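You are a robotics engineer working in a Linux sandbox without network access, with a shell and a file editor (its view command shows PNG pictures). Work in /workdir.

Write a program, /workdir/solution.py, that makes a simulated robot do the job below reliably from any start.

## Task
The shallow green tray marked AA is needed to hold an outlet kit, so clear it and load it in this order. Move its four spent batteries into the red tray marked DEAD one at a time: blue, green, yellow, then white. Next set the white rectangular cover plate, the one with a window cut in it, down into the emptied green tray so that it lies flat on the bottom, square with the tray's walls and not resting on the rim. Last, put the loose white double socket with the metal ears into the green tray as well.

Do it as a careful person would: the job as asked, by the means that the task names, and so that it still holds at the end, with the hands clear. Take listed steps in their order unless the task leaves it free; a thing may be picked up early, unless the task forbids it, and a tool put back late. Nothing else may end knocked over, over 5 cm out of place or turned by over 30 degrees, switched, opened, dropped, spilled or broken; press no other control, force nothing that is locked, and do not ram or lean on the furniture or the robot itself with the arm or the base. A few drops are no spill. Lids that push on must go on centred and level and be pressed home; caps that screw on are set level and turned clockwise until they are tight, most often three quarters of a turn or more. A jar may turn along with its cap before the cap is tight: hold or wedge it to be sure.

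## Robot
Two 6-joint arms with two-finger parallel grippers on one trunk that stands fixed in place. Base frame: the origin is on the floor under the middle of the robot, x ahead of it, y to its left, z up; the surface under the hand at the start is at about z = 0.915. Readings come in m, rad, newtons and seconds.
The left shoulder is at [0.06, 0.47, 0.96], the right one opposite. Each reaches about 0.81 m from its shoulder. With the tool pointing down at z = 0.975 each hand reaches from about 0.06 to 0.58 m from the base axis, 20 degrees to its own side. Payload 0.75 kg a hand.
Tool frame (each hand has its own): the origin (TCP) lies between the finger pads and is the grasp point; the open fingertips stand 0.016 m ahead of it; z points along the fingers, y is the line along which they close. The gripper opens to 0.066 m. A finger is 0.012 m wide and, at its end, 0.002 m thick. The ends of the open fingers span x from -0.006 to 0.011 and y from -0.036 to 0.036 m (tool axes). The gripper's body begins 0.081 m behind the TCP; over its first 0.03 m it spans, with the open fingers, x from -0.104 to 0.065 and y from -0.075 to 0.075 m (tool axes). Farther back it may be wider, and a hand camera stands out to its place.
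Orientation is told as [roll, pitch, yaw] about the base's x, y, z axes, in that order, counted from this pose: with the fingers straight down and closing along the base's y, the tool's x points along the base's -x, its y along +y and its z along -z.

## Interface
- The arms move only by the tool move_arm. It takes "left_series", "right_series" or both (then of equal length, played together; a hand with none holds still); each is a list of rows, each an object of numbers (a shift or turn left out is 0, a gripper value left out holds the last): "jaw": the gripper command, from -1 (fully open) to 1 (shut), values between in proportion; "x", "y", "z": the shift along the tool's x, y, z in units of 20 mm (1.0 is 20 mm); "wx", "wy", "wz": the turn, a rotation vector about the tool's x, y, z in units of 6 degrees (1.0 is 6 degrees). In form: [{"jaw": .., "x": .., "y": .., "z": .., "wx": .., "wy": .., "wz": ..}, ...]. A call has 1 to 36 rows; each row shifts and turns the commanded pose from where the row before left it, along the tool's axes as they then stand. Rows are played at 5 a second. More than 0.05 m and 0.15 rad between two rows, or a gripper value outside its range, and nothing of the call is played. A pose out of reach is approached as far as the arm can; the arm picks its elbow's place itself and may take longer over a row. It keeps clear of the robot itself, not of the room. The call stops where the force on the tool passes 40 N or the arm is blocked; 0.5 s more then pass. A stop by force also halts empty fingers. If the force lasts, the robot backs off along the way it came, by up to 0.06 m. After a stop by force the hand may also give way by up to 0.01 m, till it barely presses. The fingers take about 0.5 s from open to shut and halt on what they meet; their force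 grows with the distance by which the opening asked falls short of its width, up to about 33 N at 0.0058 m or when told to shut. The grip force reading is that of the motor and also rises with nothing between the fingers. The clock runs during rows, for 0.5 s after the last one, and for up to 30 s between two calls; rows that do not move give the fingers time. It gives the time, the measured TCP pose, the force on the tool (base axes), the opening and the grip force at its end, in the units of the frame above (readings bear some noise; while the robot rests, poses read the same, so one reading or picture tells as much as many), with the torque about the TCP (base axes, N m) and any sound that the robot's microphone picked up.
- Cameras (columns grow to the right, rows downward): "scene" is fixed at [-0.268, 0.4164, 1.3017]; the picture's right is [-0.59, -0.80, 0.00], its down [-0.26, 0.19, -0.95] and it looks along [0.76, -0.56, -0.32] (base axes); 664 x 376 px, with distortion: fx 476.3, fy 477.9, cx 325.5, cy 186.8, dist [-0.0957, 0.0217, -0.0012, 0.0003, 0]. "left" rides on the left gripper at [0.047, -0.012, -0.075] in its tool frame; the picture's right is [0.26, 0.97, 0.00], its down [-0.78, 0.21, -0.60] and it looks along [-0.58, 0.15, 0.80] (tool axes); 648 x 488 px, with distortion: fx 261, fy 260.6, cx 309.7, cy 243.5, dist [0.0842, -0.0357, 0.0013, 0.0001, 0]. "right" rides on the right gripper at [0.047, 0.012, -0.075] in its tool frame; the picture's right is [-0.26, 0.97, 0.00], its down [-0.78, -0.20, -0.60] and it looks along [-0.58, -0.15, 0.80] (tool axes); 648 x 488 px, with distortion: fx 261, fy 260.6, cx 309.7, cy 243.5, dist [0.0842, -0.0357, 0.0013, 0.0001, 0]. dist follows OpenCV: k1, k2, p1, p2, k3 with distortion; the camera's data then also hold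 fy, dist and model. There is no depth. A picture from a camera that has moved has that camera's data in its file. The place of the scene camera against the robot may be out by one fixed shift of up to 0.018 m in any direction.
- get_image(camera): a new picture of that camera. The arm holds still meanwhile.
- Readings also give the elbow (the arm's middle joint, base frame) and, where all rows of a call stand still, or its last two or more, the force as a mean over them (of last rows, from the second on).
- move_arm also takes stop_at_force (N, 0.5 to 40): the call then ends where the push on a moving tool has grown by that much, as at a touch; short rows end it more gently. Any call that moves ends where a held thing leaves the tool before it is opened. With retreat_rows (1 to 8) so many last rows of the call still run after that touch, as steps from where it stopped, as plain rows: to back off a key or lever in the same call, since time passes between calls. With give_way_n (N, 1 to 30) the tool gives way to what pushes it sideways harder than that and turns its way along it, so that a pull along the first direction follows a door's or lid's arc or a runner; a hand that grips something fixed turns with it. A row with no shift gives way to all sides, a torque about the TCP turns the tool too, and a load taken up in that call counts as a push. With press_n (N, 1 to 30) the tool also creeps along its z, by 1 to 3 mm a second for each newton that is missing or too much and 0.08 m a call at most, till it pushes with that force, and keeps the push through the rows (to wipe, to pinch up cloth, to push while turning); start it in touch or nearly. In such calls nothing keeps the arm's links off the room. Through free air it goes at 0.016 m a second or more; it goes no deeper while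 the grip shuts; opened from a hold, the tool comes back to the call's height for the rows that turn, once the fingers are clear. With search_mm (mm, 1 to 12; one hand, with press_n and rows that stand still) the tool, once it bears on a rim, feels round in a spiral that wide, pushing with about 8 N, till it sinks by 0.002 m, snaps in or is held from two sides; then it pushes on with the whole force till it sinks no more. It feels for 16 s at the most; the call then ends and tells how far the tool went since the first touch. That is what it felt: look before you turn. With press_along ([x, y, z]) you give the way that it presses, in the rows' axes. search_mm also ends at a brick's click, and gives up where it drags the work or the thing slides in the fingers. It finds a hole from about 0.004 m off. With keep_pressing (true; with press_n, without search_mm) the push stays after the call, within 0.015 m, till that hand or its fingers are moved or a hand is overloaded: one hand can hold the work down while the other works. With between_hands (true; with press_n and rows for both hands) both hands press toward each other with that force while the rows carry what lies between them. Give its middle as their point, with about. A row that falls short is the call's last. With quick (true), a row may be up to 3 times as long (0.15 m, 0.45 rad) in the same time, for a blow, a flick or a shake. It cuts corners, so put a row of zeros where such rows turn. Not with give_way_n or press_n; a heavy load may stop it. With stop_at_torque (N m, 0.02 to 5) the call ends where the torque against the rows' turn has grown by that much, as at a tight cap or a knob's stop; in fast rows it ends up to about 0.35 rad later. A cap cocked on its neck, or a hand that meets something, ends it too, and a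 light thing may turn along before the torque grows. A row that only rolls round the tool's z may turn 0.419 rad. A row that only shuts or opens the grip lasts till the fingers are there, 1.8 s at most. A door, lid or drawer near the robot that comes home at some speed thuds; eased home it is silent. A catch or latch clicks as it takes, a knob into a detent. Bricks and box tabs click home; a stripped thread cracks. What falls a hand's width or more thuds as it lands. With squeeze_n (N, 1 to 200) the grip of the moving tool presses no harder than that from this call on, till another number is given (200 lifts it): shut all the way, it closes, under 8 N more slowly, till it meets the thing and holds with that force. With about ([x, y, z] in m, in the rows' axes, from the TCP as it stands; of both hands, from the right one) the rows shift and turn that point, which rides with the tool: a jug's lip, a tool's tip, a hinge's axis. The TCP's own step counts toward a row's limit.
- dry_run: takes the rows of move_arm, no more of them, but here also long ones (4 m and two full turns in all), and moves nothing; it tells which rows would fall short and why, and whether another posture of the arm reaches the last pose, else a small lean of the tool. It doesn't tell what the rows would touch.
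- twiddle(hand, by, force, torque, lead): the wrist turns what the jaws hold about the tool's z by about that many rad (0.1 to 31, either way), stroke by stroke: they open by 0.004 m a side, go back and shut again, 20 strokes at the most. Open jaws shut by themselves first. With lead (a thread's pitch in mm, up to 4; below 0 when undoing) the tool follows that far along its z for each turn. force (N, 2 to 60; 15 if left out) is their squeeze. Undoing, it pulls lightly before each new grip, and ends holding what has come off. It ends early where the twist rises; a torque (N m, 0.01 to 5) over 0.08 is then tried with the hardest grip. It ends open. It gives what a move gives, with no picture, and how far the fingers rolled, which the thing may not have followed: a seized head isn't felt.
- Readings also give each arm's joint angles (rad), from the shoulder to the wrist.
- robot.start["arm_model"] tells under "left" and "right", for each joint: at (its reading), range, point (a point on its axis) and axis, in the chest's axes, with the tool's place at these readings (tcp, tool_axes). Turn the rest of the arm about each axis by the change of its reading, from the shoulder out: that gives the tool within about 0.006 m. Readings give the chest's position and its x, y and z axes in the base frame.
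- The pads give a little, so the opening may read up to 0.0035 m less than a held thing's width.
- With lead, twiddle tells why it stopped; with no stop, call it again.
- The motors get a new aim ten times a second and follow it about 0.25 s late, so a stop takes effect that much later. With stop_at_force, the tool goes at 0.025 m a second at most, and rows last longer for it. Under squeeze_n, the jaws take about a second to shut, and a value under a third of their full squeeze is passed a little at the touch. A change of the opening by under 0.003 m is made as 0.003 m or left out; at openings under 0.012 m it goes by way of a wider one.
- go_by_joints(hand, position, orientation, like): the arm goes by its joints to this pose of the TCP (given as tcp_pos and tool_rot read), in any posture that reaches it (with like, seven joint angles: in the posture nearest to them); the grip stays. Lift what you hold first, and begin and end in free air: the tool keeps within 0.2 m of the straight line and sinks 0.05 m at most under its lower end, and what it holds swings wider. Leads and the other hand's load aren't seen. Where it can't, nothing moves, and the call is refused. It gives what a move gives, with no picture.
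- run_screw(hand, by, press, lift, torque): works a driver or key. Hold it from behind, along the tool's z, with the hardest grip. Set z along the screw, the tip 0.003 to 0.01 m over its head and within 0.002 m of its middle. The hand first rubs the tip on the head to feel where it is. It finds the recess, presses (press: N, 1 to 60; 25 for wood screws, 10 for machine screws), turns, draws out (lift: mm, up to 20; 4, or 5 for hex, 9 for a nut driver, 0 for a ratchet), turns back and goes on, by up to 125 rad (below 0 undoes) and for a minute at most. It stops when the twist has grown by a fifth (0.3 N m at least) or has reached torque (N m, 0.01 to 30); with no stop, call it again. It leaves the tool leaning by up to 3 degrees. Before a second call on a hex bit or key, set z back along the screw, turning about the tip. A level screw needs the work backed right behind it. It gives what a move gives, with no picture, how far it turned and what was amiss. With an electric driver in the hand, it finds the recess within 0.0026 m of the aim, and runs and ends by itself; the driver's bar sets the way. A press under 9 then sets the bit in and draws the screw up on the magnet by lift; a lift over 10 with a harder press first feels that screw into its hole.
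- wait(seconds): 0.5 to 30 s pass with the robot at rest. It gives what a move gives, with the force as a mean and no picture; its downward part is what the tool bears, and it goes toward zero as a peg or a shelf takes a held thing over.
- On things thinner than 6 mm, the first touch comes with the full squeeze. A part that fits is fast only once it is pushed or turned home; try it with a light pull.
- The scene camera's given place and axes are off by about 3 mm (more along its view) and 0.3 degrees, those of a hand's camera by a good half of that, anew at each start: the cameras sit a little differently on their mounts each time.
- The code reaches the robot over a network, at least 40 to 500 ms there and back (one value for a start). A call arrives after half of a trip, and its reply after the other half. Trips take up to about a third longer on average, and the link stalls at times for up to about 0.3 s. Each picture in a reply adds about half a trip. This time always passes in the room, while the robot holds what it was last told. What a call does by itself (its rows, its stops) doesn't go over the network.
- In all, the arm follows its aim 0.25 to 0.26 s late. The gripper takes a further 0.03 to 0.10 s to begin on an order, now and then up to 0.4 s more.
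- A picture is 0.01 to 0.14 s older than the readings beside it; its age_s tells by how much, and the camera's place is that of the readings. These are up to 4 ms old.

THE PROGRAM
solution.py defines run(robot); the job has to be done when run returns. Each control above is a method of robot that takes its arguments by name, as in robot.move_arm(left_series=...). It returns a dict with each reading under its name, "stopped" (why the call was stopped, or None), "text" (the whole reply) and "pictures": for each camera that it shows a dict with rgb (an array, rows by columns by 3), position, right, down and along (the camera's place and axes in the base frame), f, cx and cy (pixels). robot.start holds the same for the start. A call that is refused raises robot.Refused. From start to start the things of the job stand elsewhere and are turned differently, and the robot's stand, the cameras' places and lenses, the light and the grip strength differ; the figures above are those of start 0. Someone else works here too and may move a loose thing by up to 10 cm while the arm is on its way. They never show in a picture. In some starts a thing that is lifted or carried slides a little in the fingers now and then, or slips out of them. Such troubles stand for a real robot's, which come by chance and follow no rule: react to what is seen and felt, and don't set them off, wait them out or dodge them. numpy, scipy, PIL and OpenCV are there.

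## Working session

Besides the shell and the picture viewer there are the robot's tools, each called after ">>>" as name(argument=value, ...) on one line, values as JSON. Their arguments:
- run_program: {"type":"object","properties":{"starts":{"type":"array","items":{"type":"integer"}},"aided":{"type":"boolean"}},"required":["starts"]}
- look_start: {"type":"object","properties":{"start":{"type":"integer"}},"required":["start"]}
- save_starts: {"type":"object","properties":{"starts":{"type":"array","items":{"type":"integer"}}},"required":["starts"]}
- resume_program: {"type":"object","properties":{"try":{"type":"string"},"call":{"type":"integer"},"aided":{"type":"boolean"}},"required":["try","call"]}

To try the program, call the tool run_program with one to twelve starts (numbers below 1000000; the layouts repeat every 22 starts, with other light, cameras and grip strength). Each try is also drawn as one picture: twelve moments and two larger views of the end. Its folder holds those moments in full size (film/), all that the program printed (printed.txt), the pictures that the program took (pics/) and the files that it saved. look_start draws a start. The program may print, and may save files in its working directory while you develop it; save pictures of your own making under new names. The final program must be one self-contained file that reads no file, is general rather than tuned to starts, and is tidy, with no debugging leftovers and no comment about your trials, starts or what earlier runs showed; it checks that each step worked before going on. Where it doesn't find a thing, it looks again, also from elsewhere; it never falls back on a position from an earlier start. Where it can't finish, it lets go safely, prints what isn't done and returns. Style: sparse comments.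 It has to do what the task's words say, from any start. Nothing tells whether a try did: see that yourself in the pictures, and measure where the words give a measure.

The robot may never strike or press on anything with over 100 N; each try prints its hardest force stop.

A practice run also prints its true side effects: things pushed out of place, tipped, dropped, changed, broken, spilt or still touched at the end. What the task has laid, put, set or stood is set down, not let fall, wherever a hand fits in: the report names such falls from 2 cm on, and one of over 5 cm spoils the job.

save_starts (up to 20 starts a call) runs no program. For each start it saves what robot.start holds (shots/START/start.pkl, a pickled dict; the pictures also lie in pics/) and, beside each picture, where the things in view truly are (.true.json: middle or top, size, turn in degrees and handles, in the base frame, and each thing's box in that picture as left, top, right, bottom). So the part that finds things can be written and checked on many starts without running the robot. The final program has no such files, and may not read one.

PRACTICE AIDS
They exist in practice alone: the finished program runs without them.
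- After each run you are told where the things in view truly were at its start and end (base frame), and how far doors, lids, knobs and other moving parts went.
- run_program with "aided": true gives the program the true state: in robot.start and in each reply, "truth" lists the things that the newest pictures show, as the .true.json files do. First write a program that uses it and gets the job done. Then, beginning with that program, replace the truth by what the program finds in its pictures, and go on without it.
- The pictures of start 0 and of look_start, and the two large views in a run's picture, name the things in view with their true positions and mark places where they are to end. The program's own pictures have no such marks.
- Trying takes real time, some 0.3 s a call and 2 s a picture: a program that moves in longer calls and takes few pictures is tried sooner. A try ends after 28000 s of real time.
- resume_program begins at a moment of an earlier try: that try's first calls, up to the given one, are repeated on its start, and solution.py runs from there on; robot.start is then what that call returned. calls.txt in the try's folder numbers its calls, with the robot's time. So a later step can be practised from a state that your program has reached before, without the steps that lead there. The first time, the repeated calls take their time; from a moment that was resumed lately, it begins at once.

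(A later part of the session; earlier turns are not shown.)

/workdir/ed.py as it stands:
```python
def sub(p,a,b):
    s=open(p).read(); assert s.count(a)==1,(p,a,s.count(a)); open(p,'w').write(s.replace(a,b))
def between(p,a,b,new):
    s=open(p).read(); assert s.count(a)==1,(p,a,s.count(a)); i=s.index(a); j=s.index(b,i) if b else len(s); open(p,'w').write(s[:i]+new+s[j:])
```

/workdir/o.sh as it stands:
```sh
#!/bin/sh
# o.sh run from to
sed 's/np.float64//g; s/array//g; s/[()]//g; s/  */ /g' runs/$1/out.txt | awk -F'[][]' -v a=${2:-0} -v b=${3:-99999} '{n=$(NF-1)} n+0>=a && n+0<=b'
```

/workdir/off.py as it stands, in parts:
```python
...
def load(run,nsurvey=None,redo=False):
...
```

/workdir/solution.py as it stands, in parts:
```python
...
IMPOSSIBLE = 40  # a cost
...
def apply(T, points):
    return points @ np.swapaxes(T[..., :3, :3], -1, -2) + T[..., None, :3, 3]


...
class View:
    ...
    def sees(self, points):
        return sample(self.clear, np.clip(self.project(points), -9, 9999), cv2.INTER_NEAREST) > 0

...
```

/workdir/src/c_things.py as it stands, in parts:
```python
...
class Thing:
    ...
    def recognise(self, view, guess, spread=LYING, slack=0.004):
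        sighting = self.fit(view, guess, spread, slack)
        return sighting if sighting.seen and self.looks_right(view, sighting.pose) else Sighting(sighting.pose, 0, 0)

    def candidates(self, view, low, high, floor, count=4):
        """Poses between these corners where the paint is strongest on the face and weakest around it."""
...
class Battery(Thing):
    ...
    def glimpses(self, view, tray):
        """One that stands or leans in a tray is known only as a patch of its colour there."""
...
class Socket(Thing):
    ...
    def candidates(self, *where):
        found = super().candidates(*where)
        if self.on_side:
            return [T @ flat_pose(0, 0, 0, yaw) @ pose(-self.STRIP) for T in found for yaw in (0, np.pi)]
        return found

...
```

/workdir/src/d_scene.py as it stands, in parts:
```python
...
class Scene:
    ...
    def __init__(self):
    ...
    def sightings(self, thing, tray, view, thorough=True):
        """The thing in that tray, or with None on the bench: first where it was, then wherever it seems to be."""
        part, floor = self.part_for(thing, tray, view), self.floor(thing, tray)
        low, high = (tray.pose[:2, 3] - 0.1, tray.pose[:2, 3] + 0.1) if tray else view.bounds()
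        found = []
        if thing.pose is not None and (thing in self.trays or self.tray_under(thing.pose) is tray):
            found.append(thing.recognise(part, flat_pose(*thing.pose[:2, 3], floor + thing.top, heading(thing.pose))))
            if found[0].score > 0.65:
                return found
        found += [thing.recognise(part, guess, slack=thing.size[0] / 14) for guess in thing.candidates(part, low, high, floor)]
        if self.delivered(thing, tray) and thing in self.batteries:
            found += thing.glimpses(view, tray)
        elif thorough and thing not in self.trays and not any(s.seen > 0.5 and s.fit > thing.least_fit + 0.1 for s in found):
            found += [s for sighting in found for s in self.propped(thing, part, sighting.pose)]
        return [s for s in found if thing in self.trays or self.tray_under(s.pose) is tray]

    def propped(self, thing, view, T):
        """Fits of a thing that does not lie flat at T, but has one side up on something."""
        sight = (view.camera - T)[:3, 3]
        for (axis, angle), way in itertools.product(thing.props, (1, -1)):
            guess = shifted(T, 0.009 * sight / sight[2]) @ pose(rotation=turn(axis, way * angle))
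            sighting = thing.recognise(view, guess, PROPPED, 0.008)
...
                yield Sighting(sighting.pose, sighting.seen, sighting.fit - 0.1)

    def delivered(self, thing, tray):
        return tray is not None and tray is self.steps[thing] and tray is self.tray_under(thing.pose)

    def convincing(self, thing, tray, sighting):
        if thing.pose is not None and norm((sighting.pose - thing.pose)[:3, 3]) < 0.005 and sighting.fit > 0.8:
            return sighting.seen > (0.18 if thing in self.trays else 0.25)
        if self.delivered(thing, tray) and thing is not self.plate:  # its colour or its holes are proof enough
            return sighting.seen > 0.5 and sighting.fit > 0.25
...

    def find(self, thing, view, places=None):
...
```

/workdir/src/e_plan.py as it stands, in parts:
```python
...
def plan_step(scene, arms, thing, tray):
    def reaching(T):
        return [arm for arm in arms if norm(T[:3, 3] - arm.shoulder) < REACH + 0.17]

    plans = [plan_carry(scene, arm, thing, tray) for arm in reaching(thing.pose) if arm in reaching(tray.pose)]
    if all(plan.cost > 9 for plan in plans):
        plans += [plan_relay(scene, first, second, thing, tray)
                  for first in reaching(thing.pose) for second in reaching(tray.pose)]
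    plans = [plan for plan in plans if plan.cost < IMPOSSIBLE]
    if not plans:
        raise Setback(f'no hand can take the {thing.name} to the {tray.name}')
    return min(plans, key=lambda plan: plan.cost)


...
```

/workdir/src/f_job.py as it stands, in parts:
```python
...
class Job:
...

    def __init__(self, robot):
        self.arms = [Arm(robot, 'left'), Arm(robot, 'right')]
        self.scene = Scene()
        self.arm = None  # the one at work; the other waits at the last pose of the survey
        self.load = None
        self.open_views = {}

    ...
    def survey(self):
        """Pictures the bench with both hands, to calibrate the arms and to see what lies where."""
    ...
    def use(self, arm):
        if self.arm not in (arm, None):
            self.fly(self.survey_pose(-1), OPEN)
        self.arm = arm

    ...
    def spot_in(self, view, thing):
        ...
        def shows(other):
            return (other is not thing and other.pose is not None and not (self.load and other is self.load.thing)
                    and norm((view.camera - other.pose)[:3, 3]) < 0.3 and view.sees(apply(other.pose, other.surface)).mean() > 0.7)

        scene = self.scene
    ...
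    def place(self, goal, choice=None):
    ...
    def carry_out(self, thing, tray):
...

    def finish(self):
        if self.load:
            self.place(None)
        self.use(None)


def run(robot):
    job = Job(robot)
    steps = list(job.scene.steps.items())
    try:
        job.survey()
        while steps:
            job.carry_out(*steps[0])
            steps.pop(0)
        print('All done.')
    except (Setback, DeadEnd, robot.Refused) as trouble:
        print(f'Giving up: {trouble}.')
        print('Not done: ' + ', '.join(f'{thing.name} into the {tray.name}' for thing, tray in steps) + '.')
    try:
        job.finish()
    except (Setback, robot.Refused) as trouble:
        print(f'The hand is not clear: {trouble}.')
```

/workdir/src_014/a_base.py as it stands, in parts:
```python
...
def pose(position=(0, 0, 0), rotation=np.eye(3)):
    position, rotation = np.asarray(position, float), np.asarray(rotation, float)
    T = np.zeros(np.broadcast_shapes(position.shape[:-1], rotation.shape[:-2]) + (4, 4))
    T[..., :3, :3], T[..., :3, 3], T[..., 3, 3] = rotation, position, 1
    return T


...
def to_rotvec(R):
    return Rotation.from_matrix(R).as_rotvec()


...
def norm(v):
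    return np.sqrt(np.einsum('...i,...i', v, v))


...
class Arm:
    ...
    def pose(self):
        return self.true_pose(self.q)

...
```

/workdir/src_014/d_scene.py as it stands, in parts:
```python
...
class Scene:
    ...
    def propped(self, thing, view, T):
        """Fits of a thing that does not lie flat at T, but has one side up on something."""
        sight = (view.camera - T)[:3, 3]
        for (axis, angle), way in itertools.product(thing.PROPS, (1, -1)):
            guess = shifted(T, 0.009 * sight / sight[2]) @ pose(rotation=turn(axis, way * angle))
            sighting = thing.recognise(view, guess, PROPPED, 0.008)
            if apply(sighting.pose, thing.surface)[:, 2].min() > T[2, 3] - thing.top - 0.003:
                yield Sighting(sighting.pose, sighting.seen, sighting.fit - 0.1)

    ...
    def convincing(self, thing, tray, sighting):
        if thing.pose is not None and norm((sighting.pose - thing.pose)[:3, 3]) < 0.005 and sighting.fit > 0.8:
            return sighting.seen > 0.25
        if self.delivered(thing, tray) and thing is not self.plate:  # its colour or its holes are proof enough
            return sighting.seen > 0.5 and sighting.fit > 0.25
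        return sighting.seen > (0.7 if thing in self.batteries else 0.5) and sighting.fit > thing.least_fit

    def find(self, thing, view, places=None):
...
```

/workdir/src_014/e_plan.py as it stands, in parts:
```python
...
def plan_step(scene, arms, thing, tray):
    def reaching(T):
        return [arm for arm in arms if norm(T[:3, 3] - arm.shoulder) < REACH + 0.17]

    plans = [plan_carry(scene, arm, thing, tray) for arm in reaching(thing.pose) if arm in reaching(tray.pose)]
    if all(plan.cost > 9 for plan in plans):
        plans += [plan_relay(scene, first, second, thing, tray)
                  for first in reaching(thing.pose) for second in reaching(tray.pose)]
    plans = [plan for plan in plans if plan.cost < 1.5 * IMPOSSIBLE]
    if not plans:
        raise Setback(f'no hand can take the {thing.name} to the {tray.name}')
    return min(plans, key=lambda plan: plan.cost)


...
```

```bash
cd /workdir && python3 - <<'E'
from ed import *
sub('src/d_scene.py',"""            if apply(sighting.pose, thing.surface)[:, 2].min() > T[2, 3] - thing.top - 0.003:
""","""            if -0.003 < apply(sighting.pose, thing.surface)[:, 2].min() - (T[2, 3] - thing.top) < 0.016:
""")
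sub('src/d_scene.py',"""        return sighting.seen > (0.7 if thing in self.batteries else 0.5) and sighting.fit > thing.least_fit
""","""        if thing in self.batteries:  # on the bench, there is much that looks a little like one
            return sighting.seen > 0.7 and sighting.fit > (thing.least_fit if tray else 0.85)
        return sighting.seen > 0.5 and sighting.fit > thing.least_fit
""")
sub('src/e_plan.py',"plan.cost < 1.5 * IMPOSSIBLE]","plan.cost < IMPOSSIBLE]")
E
cat > devskip.py <<'E'


# ---- development only: only the socket's step
_sinit = Scene.__init__
def _new_sinit(self):
    _sinit(self); self.steps = {self.plate: self.green, self.socket: self.green}
Scene.__init__ = _new_sinit
E
./build.sh; cat devskip.py >> solution.py; python3 -c "import solution"; grep -n "^24[4-9]\|^25[0-1]" runs/015_start38/calls.txt | cut -c1-150; ./o.sh 015_start37 262 282
```

```text
1484 solution.py
244:244 491.5 s move_arm
245:245 494.7 s move_arm
246:246 495.8 s go_by_joints
247:247 499.2 s move_arm
248:248 499.3 s get_image
249:249 502.2 s move_arm
250:250 502.3 s get_image
251:251 504.9 s move_arm
#lower 0 [-0.1 0.2 2.6] [ 0.1 0.1 -0. ] [264]
#lower 2.6 [ 0.3 -0.2 -4.8] [-0. -0.1 0.2] [265]
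#closed 0.0343 [-0.1 0.1 -4.3] [267]
#view right [10.6] [ 0.465 -0.091 0.972] [267]
TEST DROP socket 0.965 [270]
Trying again: the socket is not in the fingers. [270]
#view right [3.0, 2.2] [0.347 0.055 0.996] [270]
#find red tray 0.78, 1.0, [0.422 , 0.1378, 0.935 ], 105.6, 0.0 [274]
#find socket None [274]
#find green battery 1, 0.26, [0.4172, 0.1053, 0.926 ], -172.8, 0.0 [274]
#view right [4.3, 2.6] [ 0.223 -0.019 1.039] [274]
#find socket None [276]
#view right [3.6, 2.7] [0.275 0.145 1.037] [276]
#find socket None [278]
#view right [3.9, 2.8] [0.368 0.14 1.047] [278]
#find red tray 0.75, 1.0, [0.4214, 0.137 , 0.935 ], 105.9, 0.0 [280]
#find socket None [280]
#find blue battery 1.0, 1.0, [0.407 , 0.1709, 0.926 ], -162.3, 0.0 [280]
#find green battery 1.0, 0.64, [0.427 , 0.1123, 0.926 ], 9.0, 0.0 [280]
#find yellow battery 1.0, 0.99, [0.4326, 0.1431, 0.926 ], 15.2, 0.0 [280]
#find white battery 0.98, 0.9, [0.405 , 0.1502, 0.926 ], 32.2, 0.0 [280]
#view right [4.2, 2.4] [0.377 0.032 1.034] [280]
#find red tray 0.81, 1.0, [0.4213, 0.1377, 0.935 ], 106.1, 0.0 [282]
#find socket None [282]
#find blue battery 1.0, 0.9, [0.4069, 0.1718, 0.926 ], -161.4, 0.0 [282]
#find yellow battery 0.81, 0.98, [0.4328, 0.1434, 0.926 ], 16.7, 0.0 [282]
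#find white battery 0.8, 0.97, [0.4046, 0.1502, 0.926 ], 32.6, 0.0 [282]
#view right [4.2, 2.4] [0.294 0.039 1.034] [282]
```

>>> resume_program(try="015_start38", call=248, aided=true)

```text
start 38: the program ran to its end; ended at 704 s after 103 calls; force stops 0; side effects: none; picture: runs/017_start38/film.png
truly, at the start (base frame, m): AA battery middle [0.457, 0.085, 0.926], turned 58.0 degrees; parts bin middle [0.435, 0.281, 0.935], turned -112.0 degrees; AA battery middle [0.48, 0.07, 0.926], turned 58.0 degrees; AA battery middle [0.504, 0.055, 0.926], turned 58.0 degrees; AA battery middle [0.528, 0.04, 0.926], turned 58.0 degrees; cover plate middle [0.391, -0.191, 0.917], turned -50.0 degrees; aa bin top [0.491, 0.064, 0.919], turned -32.0 degrees; spare outlet middle [0.286, 0.071, 0.928], turned -5.0 degrees; parts bin middle [0.491, 0.064, 0.926], turned -32.0 degrees; wiring box middle [0.59, 0.2, 0.95], turned -5.0 degrees; outlet tester middle [0.581, -0.067, 0.933], turned -70.0 degrees; nine volt battery middle [0.58, -0.19, 0.923], turned -90.0 degrees; voltage pen middle [0.576, 0.357, 0.925], turned -86.0 degrees; battery tester slider middle [0.62, 0.038, 0.942], slid to -0.0 (shut 0.0, open 0.024); voltage pen power key middle [0.572, 0.41, 0.937], slid to -0.0 (shut 0.0, open 0.003); battery tester middle [0.63, 0.08, 0.93], turned -90.0 degrees
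truly, at the end (base frame, m): parts bin middle [0.435, 0.281, 0.935], turned -112.0 degrees; AA battery middle [0.447, 0.261, 0.926], turned 67.0 degrees; AA battery middle [0.437, 0.278, 0.926], turned 67.0 degrees; cover plate middle [0.491, 0.064, 0.921], turned 56.0 degrees; aa bin top [0.49, 0.063, 0.919], turned -33.0 degrees; spare outlet middle [0.497, 0.059, 0.939], turned -37.0 degrees; parts bin middle [0.49, 0.063, 0.926], turned -33.0 degrees; voltage pen power key middle [0.572, 0.41, 0.937], slid to -0.0 (shut 0.0, open 0.003); voltage pen middle [0.576, 0.357, 0.925], turned -86.0 degrees; splicing stand middle [0.61, -0.34, 0.932], turned -10.0 degrees; battery pack middle [0.61, 0.6, 0.941], turned -90.0 degrees; warm white light bulb middle [0.657, -0.486, 0.942], turned -90.0 degrees; wiring box middle [0.59, 0.2, 0.95], turned -5.0 degrees; parts bin middle [0.66, -0.52, 0.93], turned -90.0 degrees; nine volt battery middle [0.58, -0.19, 0.923], turned -90.0 degrees
truly, parts that move: battery tester slider slides from 0 (shut) to 24 (open) mm: -0 at the start, -0 to -0 on the way, -0 at the end; voltage pen power key slides from 0 (shut) to 3 (open) mm: -0 at the start, -0 to -0 on the way, -0 at the end; label printer print key slides from 0 (shut) to 3 (open) mm: -0 at the start, -0 to -0 on the way, -0 at the end; smoke alarm test button slides from 0 (shut) to 3 (open) mm: -0 at the start, -0 to -0 on the way, -0 at the end; label printer word dial turns from 0 (shut) to 140 (open) degrees: 0 at the start, 0 to 0 on the way, 0 at the end; label printer lid turns from 0 (shut) to 100 (open) degrees: -0 at the start, -0 to -0 on the way, -0 at the end; label printer switch turns from -7 (shut) to 7 (open) degrees: -7 at the start, -7 to -7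 on the way, -7 at the end
All done. [102]
real 385 s, cpu 36 s
```

View /workdir/runs/017_start38/film.png

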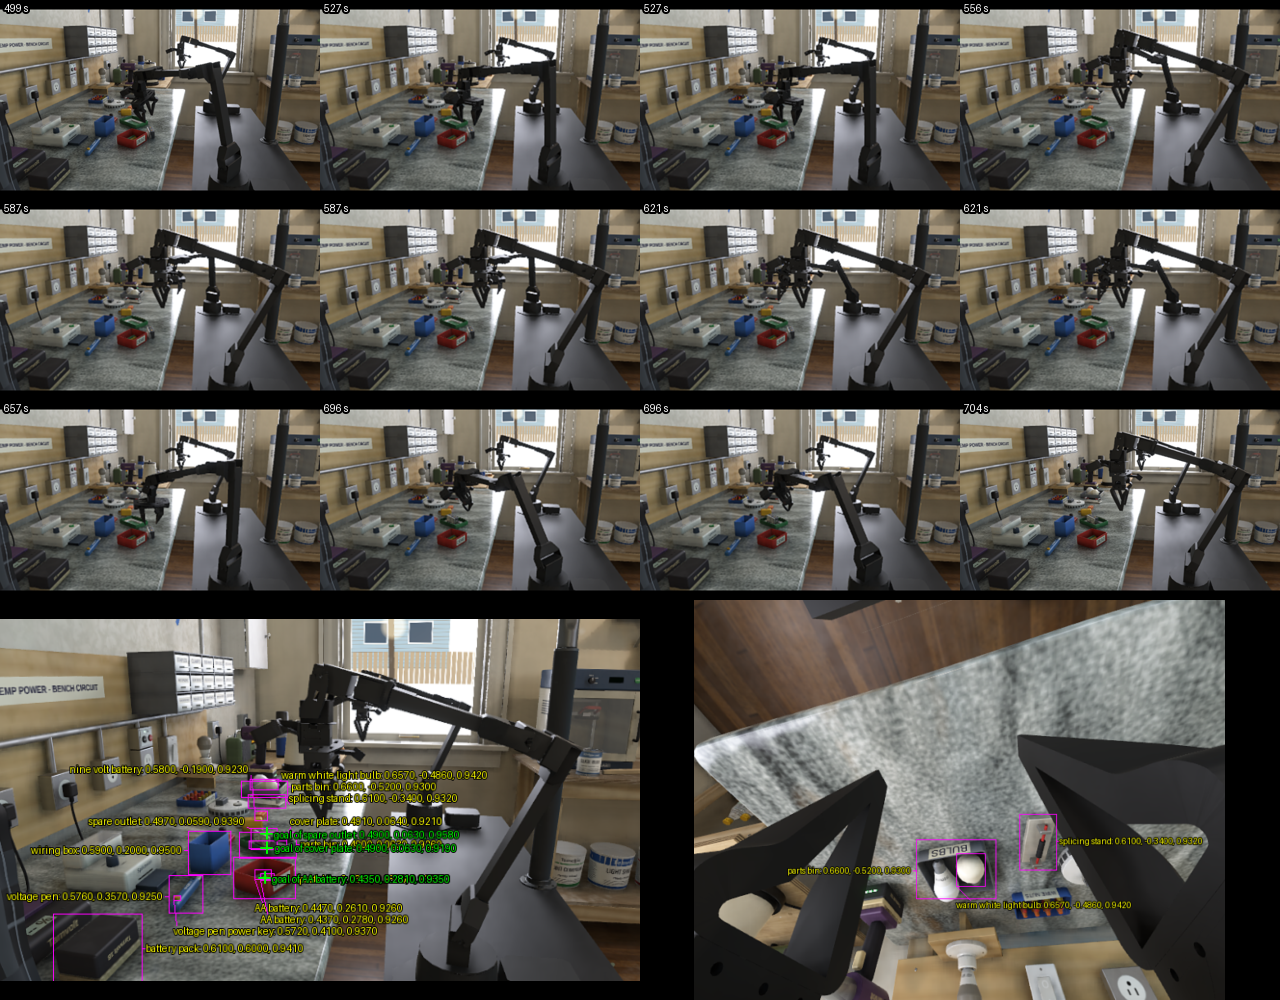

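```bash
cd /workdir && ./o.sh 017_start38 | cut -c1-150
```

```text
#calibration 0.1744357823797233 [35]
#view right [5.3, 2.9] [ 0.212 -0.187 1.006] [35]
#find cover plate None [37]
#view right [4.7, 2.7] [ 0.203 -0.096 1.005] [37]
#find cover plate None [39]
#view right [4.7, 2.9] [ 0.326 -0.081 0.985] [39]
#find cover plate None [41]
#view right [5.6, 2.8] [ 0.322 -0.205 1.01 ] [41]
#find cover plate None [43]
#view right [5.1, 2.9] [ 0.294 -0.143 0.986] [43]
#find cover plate None [45]
#view right [5.6, 2.9] [ 0.401 -0.156 0.992] [45]
#find cover plate None [47]
#view right [4.7, 3.2] [ 0.278 -0.013 0.996] [47]
#find cover plate 0.91, 0.99, [0.4891, 0.0639, 0.9215], 146.4, 0.0 [49]
#view right [4.1, 3.8] [0.463 0.035 1.006] [49]
#find green tray 0.96, 0.85, [0.4883, 0.0622, 0.926 ], 146.8, 0.0 [51]
#find cover plate 1.0, 1.0, [0.4893, 0.0634, 0.9215], 146.3, 0.0 [51]
#view right [4.8, 3.2] [ 0.449 -0.051 1.037] [51]
#find socket None [53]
#view right [4.5, 3.6] [0.448 0.062 1.04 ] [53]
#find green tray 0.77, 0.84, [0.4879, 0.0628, 0.926 ], 146.6, 0.0 [55]
#find socket None [55]
#find cover plate 0.92, 1.0, [0.4888, 0.0637, 0.9215], 146.4, 0.0 [55]
#view right [4.6, 4.5] [0.531 0.047 1.049] [55]
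#find green tray 1.0, 0.94, [0.4883, 0.0626, 0.926 ], 146.7, 0.0 [57]
#find socket None [57]
#find cover plate 1.0, 1.0, [0.489 , 0.0632, 0.9215], 146.3, 0.0 [57]
#view right [5.1, 3.2] [ 0.549 -0.049 1.04 ] [57]
#find socket None [59]
#view right [4.5, 3.2] [0.419 0.043 1.027] [59]
#find socket 1.0, 1.0, [0.3718, 0.196 , 0.932 ], -68.6, 0.0 [62]
#view left [2.9, 3.8] [0.376 0.188 0.984] [62]
#find green tray 0.92, 1.0, [0.4897, 0.0614, 0.926 ], 146.5, 0.0 [65]
#find socket 1.0, 1.0, [0.3716, 0.1981, 0.932 ], -69.2, 0.0 [65]
#find cover plate 1.0, 0.98, [0.4889, 0.0637, 0.9215], 146.3, 0.0 [65]
#view left [3.1, 4.6] [0.505 0.091 1.009] [65]
#find green tray 0.94, 0.98, [0.4879, 0.0623, 0.926 ], 146.9, 0.0 [67]
#find cover plate 0.99, 1.0, [0.489 , 0.0632, 0.9215], 146.3, 0.0 [67]
#view left [2.9, 4.9] [0.505 0.086 0.998] [67]
#find green tray 0.91, 1.0, [0.4882, 0.0621, 0.926 ], 146.7, 0.0 [69]
#find cover plate 0.96, 1.0, [0.4893, 0.0631, 0.9215], 146.3, 0.0 [69]
#view left [3.0, 4.6] [0.517 0.074 1.015] [69]
#find green tray 0.92, 1.0, [0.4881, 0.0623, 0.926 ], 146.8, 0.0 [71]
#find cover plate 1.0, 1.0, [0.4893, 0.0633, 0.9215], 146.3, 0.0 [71]
#view left [1.7, 5.4] [0.414 0.185 0.992] [71]
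#find socket 1.0, 1.0, [0.3715, 0.198 , 0.932 ], -69.1, 0.0 [73]
#pick socket left 0.8 w 0.026 0.044 lean 15 [[ 1. -0.54 -0.33 0.03 1. -0.1 ]] [73]
#follow socket 1.0 0.98 [-0.5 0.4 0. ] [76]
#near [ 0.6 0.3 -0.7] [78]
#lower 0 [-0.1 -0.2 -1.3] [0.1 0.2 0.2] [79]
#closed 0.0251 [ 0.2 -0.6 -1.2] [81]
#view left [9.0] [0.38 0.018 0.978] [81]
#held 0.85 0.96 [-2.8 -2.2 -3.4] [-5.6 -2.6 -0.9] [85]
#find green tray 0.75, 0.77, [0.4892, 0.0624, 0.926 ], 146.5, 0.0 [85]
#find cover plate 0.97, 1.0, [0.4888, 0.064 , 0.9215], 146.3, 0.0 [85]
#place green tray [0.4891 0.0629 0.9419] -47.3 lean 15 [85]
#held 0.87 0.96 [-0.3 0.1 -0.1] [-0.1 0.2 -0.3] [89]
#follow green tray 0.34 1.0 [-0.2 -0.3 0. ] [89]
#near [-0.6 1.4 -3. ] [90]
#lower 1.0 [ 0.3 -0.6 0.9] [-0.2 -0.2 0. ] [92]
#view left [3.6, 4.8] [0.456 0.086 1.001] [96]
#find green tray 1.0, 0.93, [0.4885, 0.0621, 0.926 ], 146.7, 0.0 [98]
#find socket None [98]
#find cover plate None [98]
#view left [3.8, 4.6] [0.433 0.009 0.995] [98]
#find green tray 0.7, 0.72, [0.4891, 0.0623, 0.926 ], 146.4, 0.0 [100]
#find socket 1.0, 1.0, [0.493 , 0.0575, 0.941 ], -33.9, 0.0 [100]
#find cover plate None [100]
#view left [2.9, 4.7] [0.488 0.084 1.008] [100]
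#find green tray 0.93, 0.99, [0.488 , 0.0621, 0.926 ], 146.8, 0.0 [102]
#find socket 1.0, 0.96, [0.4919, 0.0608, 0.941 ], -37.1, 0.0 [102]
#find cover plate None [102]
All done. [102]
```

```bash
cd /workdir && cat > final.sh <<'E'
#!/bin/sh
cd /workdir; cat src/*.py | grep -v "print('#" | grep -v "^ *D = grip" > solution.py; wc -l solution.py; python3 -c "import solution"
E
chmod +x final.sh; ./final.sh; awk 'length>120 {print FILENAME":"FNR": "$0}' solution.py; python3 -m pyflakes solution.py 2>&1 | head; python3 -m pycodestyle --max-line-length=120 solution.py 2>&1 | head -3
```

```text
1441 solution.py
solution.py:307:             return np.concatenate([(T - here)[..., :3, 3] / 0.0007, to_rotvec(T[..., :3, :3] @ here[:3, :3].T) / 0.004], -1)
solution.py:791:         loops = [apply(T, np.c_[xy, [self.top] * 4]) for xy in (round_trip * (self.size[:2] - 0.0008), round_trip[::-1] * self.WINDOW)]
solution.py:861:         self.steps = {**{battery: self.red for battery in self.batteries}, self.plate: self.green, self.socket: self.green}
solution.py:952:         found += [thing.recognise(part, guess, slack=thing.size[0] / 14) for guess in thing.candidates(part, low, high, floor)]
solution.py:955:         elif thorough and thing not in self.trays and not any(s.seen > 0.5 and s.fit > thing.least_fit + 0.1 for s in found):
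solution.py:1037:     """For choices in [-1, 1]: poses to let a thing go at, and their costs. The goal is a tray or a pose on the bench."""
solution.py:1311:                     and norm((view.camera - other.pose)[:3, 3]) < 0.3 and view.sees(apply(other.pose, other.surface)).mean() > 0.7)
python3.13: No module named pyflakes
python3.13: No module named pycodestyle
```

```bash
cd /workdir && python3 - <<'E'
from ed import *
sub('src/a_base.py',"""            return np.concatenate([(T - here)[..., :3, 3] / 0.0007, to_rotvec(T[..., :3, :3] @ here[:3, :3].T) / 0.004], -1)
""","""            spin = to_rotvec(T[..., :3, :3] @ here[:3, :3].T)
            return np.concatenate([(T - here)[..., :3, 3] / 0.0007, spin / 0.004], -1)
""")
sub('src/c_things.py',"""        loops = [apply(T, np.c_[xy, [self.top] * 4]) for xy in (round_trip * (self.size[:2] - 0.0008), round_trip[::-1] * self.WINDOW)]
""","""        loops = [apply(T, np.c_[xy, [self.top] * 4])
                 for xy in (round_trip * (self.size[:2] - 0.0008), round_trip[::-1] * self.WINDOW)]
""")
sub('src/d_scene.py',"""        self.steps = {**{battery: self.red for battery in self.batteries}, self.plate: self.green, self.socket: self.green}
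""","""        self.steps = {**dict.fromkeys(self.batteries, self.red), self.plate: self.green, self.socket: self.green}
""")
between('src/d_scene.py',"        found += [thing.recognise(part, guess, slack","            found += [s for sighting in found",
"""        found += [thing.recognise(part, guess, slack=thing.size[0] / 14)
                  for guess in thing.candidates(part, low, high, floor)]
        lies_flat = any(s.seen > 0.5 and s.fit > thing.least_fit + 0.1 for s in found)
        if self.delivered(thing, tray) and thing in self.batteries:
            found += thing.glimpses(view, tray)
        elif thorough and thing not in self.trays and not lies_flat:
""")
sub('src/e_plan.py','''"""For choices in [-1, 1]: poses to let a thing go at, and their costs. The goal is a tray or a pose on the bench."""''',
'''"""For choices in [-1, 1]: poses to let a thing go at, and their costs. The goal is a tray or a bench pose."""''')
sub('src/f_job.py',"""            return (other is not thing and other.pose is not None and not (self.load and other is self.load.thing)
                    and norm((view.camera - other.pose)[:3, 3]) < 0.3 and view.sees(apply(other.pose, other.surface)).mean() > 0.7)
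""","""            if other is thing or other.pose is None or (self.load and other is self.load.thing):
                return False
            near = norm((view.camera - other.pose)[:3, 3]) < 0.3
            return near and view.sees(apply(other.pose, other.surface)).mean() > 0.7
""")
between('src/f_job.py',"    def finish(self):",None,
'''    def finish(self):
        """Sets down whatever is still held, and takes the hand out of the way."""
        for _ in range(4):
            try:
                if self.load:
                    self.place(None)
                self.use(None)
                return
            except (Setback, self.robot.Refused) as trouble:
                print(f'The hand is not clear: {trouble}.')
                self.arm.command = None


def run(robot):
    job = Job(robot)
    steps = list(job.scene.steps.items())
    try:
        job.survey()
        while steps:
            job.carry_out(*steps[0])
            steps.pop(0)
    except (Setback, DeadEnd, robot.Refused) as trouble:
        print(f'Giving up: {trouble}.')
    finally:
        job.finish()
        left = ', '.join(f'{thing.name} into the {tray.name}' for thing, tray in steps)
        print(f'Not done: {left}.' if steps else 'All done.')
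''')
sub('src/f_job.py',"""    def __init__(self, robot):
        self.arms =""","""    def __init__(self, robot):
        self.robot = robot
        self.arms =""")
E
./final.sh; awk 'length>120 {print FILENAME":"FNR": "$0}' solution.py
python3 - <<'E'
import ast,re,collections
src=open('/workdir/solution.py').read(); t=ast.parse(src)
words=collections.Counter(re.findall(r'[A-Za-z_]\w*',src))
defs={n.name for n in ast.walk(t) if isinstance(n,(ast.FunctionDef,ast.ClassDef))}|{n.id for n in ast.walk(t) if isinstance(n,ast.Name) and isinstance(n.ctx,ast.Store)}|{n.attr for n in ast.walk(t) if isinstance(n,ast.Attribute) and isinstance(n.ctx,ast.Store)}
print('used once:',[d for d in defs if words[d]==1])
for f in ast.walk(t):
    if isinstance(f,ast.FunctionDef):
        st={n.id for n in ast.walk(f) if isinstance(n,ast.Name) and isinstance(n.ctx,ast.Store)}|{a.arg for a in f.args.args}; ld={n.id for n in ast.walk(f) if isinstance(n,ast.Name) and isinstance(n.ctx,ast.Load)}
        if st-ld-{'_','self'}: print(f.name,st-ld-{'_','self'})
E
grep -n "print(" solution.py; cp -r src src_018
```

```text
1453 solution.py
used once: ['run']
looks_right {'T', 'view'}
637:        return corner_distance(self.footprint(local), np.abs(local[..., 2]) - self.top)
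639:    def footprint(self, xy):
724:    def footprint(self, xy):
829:    def footprint(self, xy):
1423:                print(f'Trying again: {trouble}.')
1436:                print(f'The hand is not clear: {trouble}.')
1449:        print(f'Giving up: {trouble}.')
1453:        print(f'Not done: {left}.' if steps else 'All done.')
```

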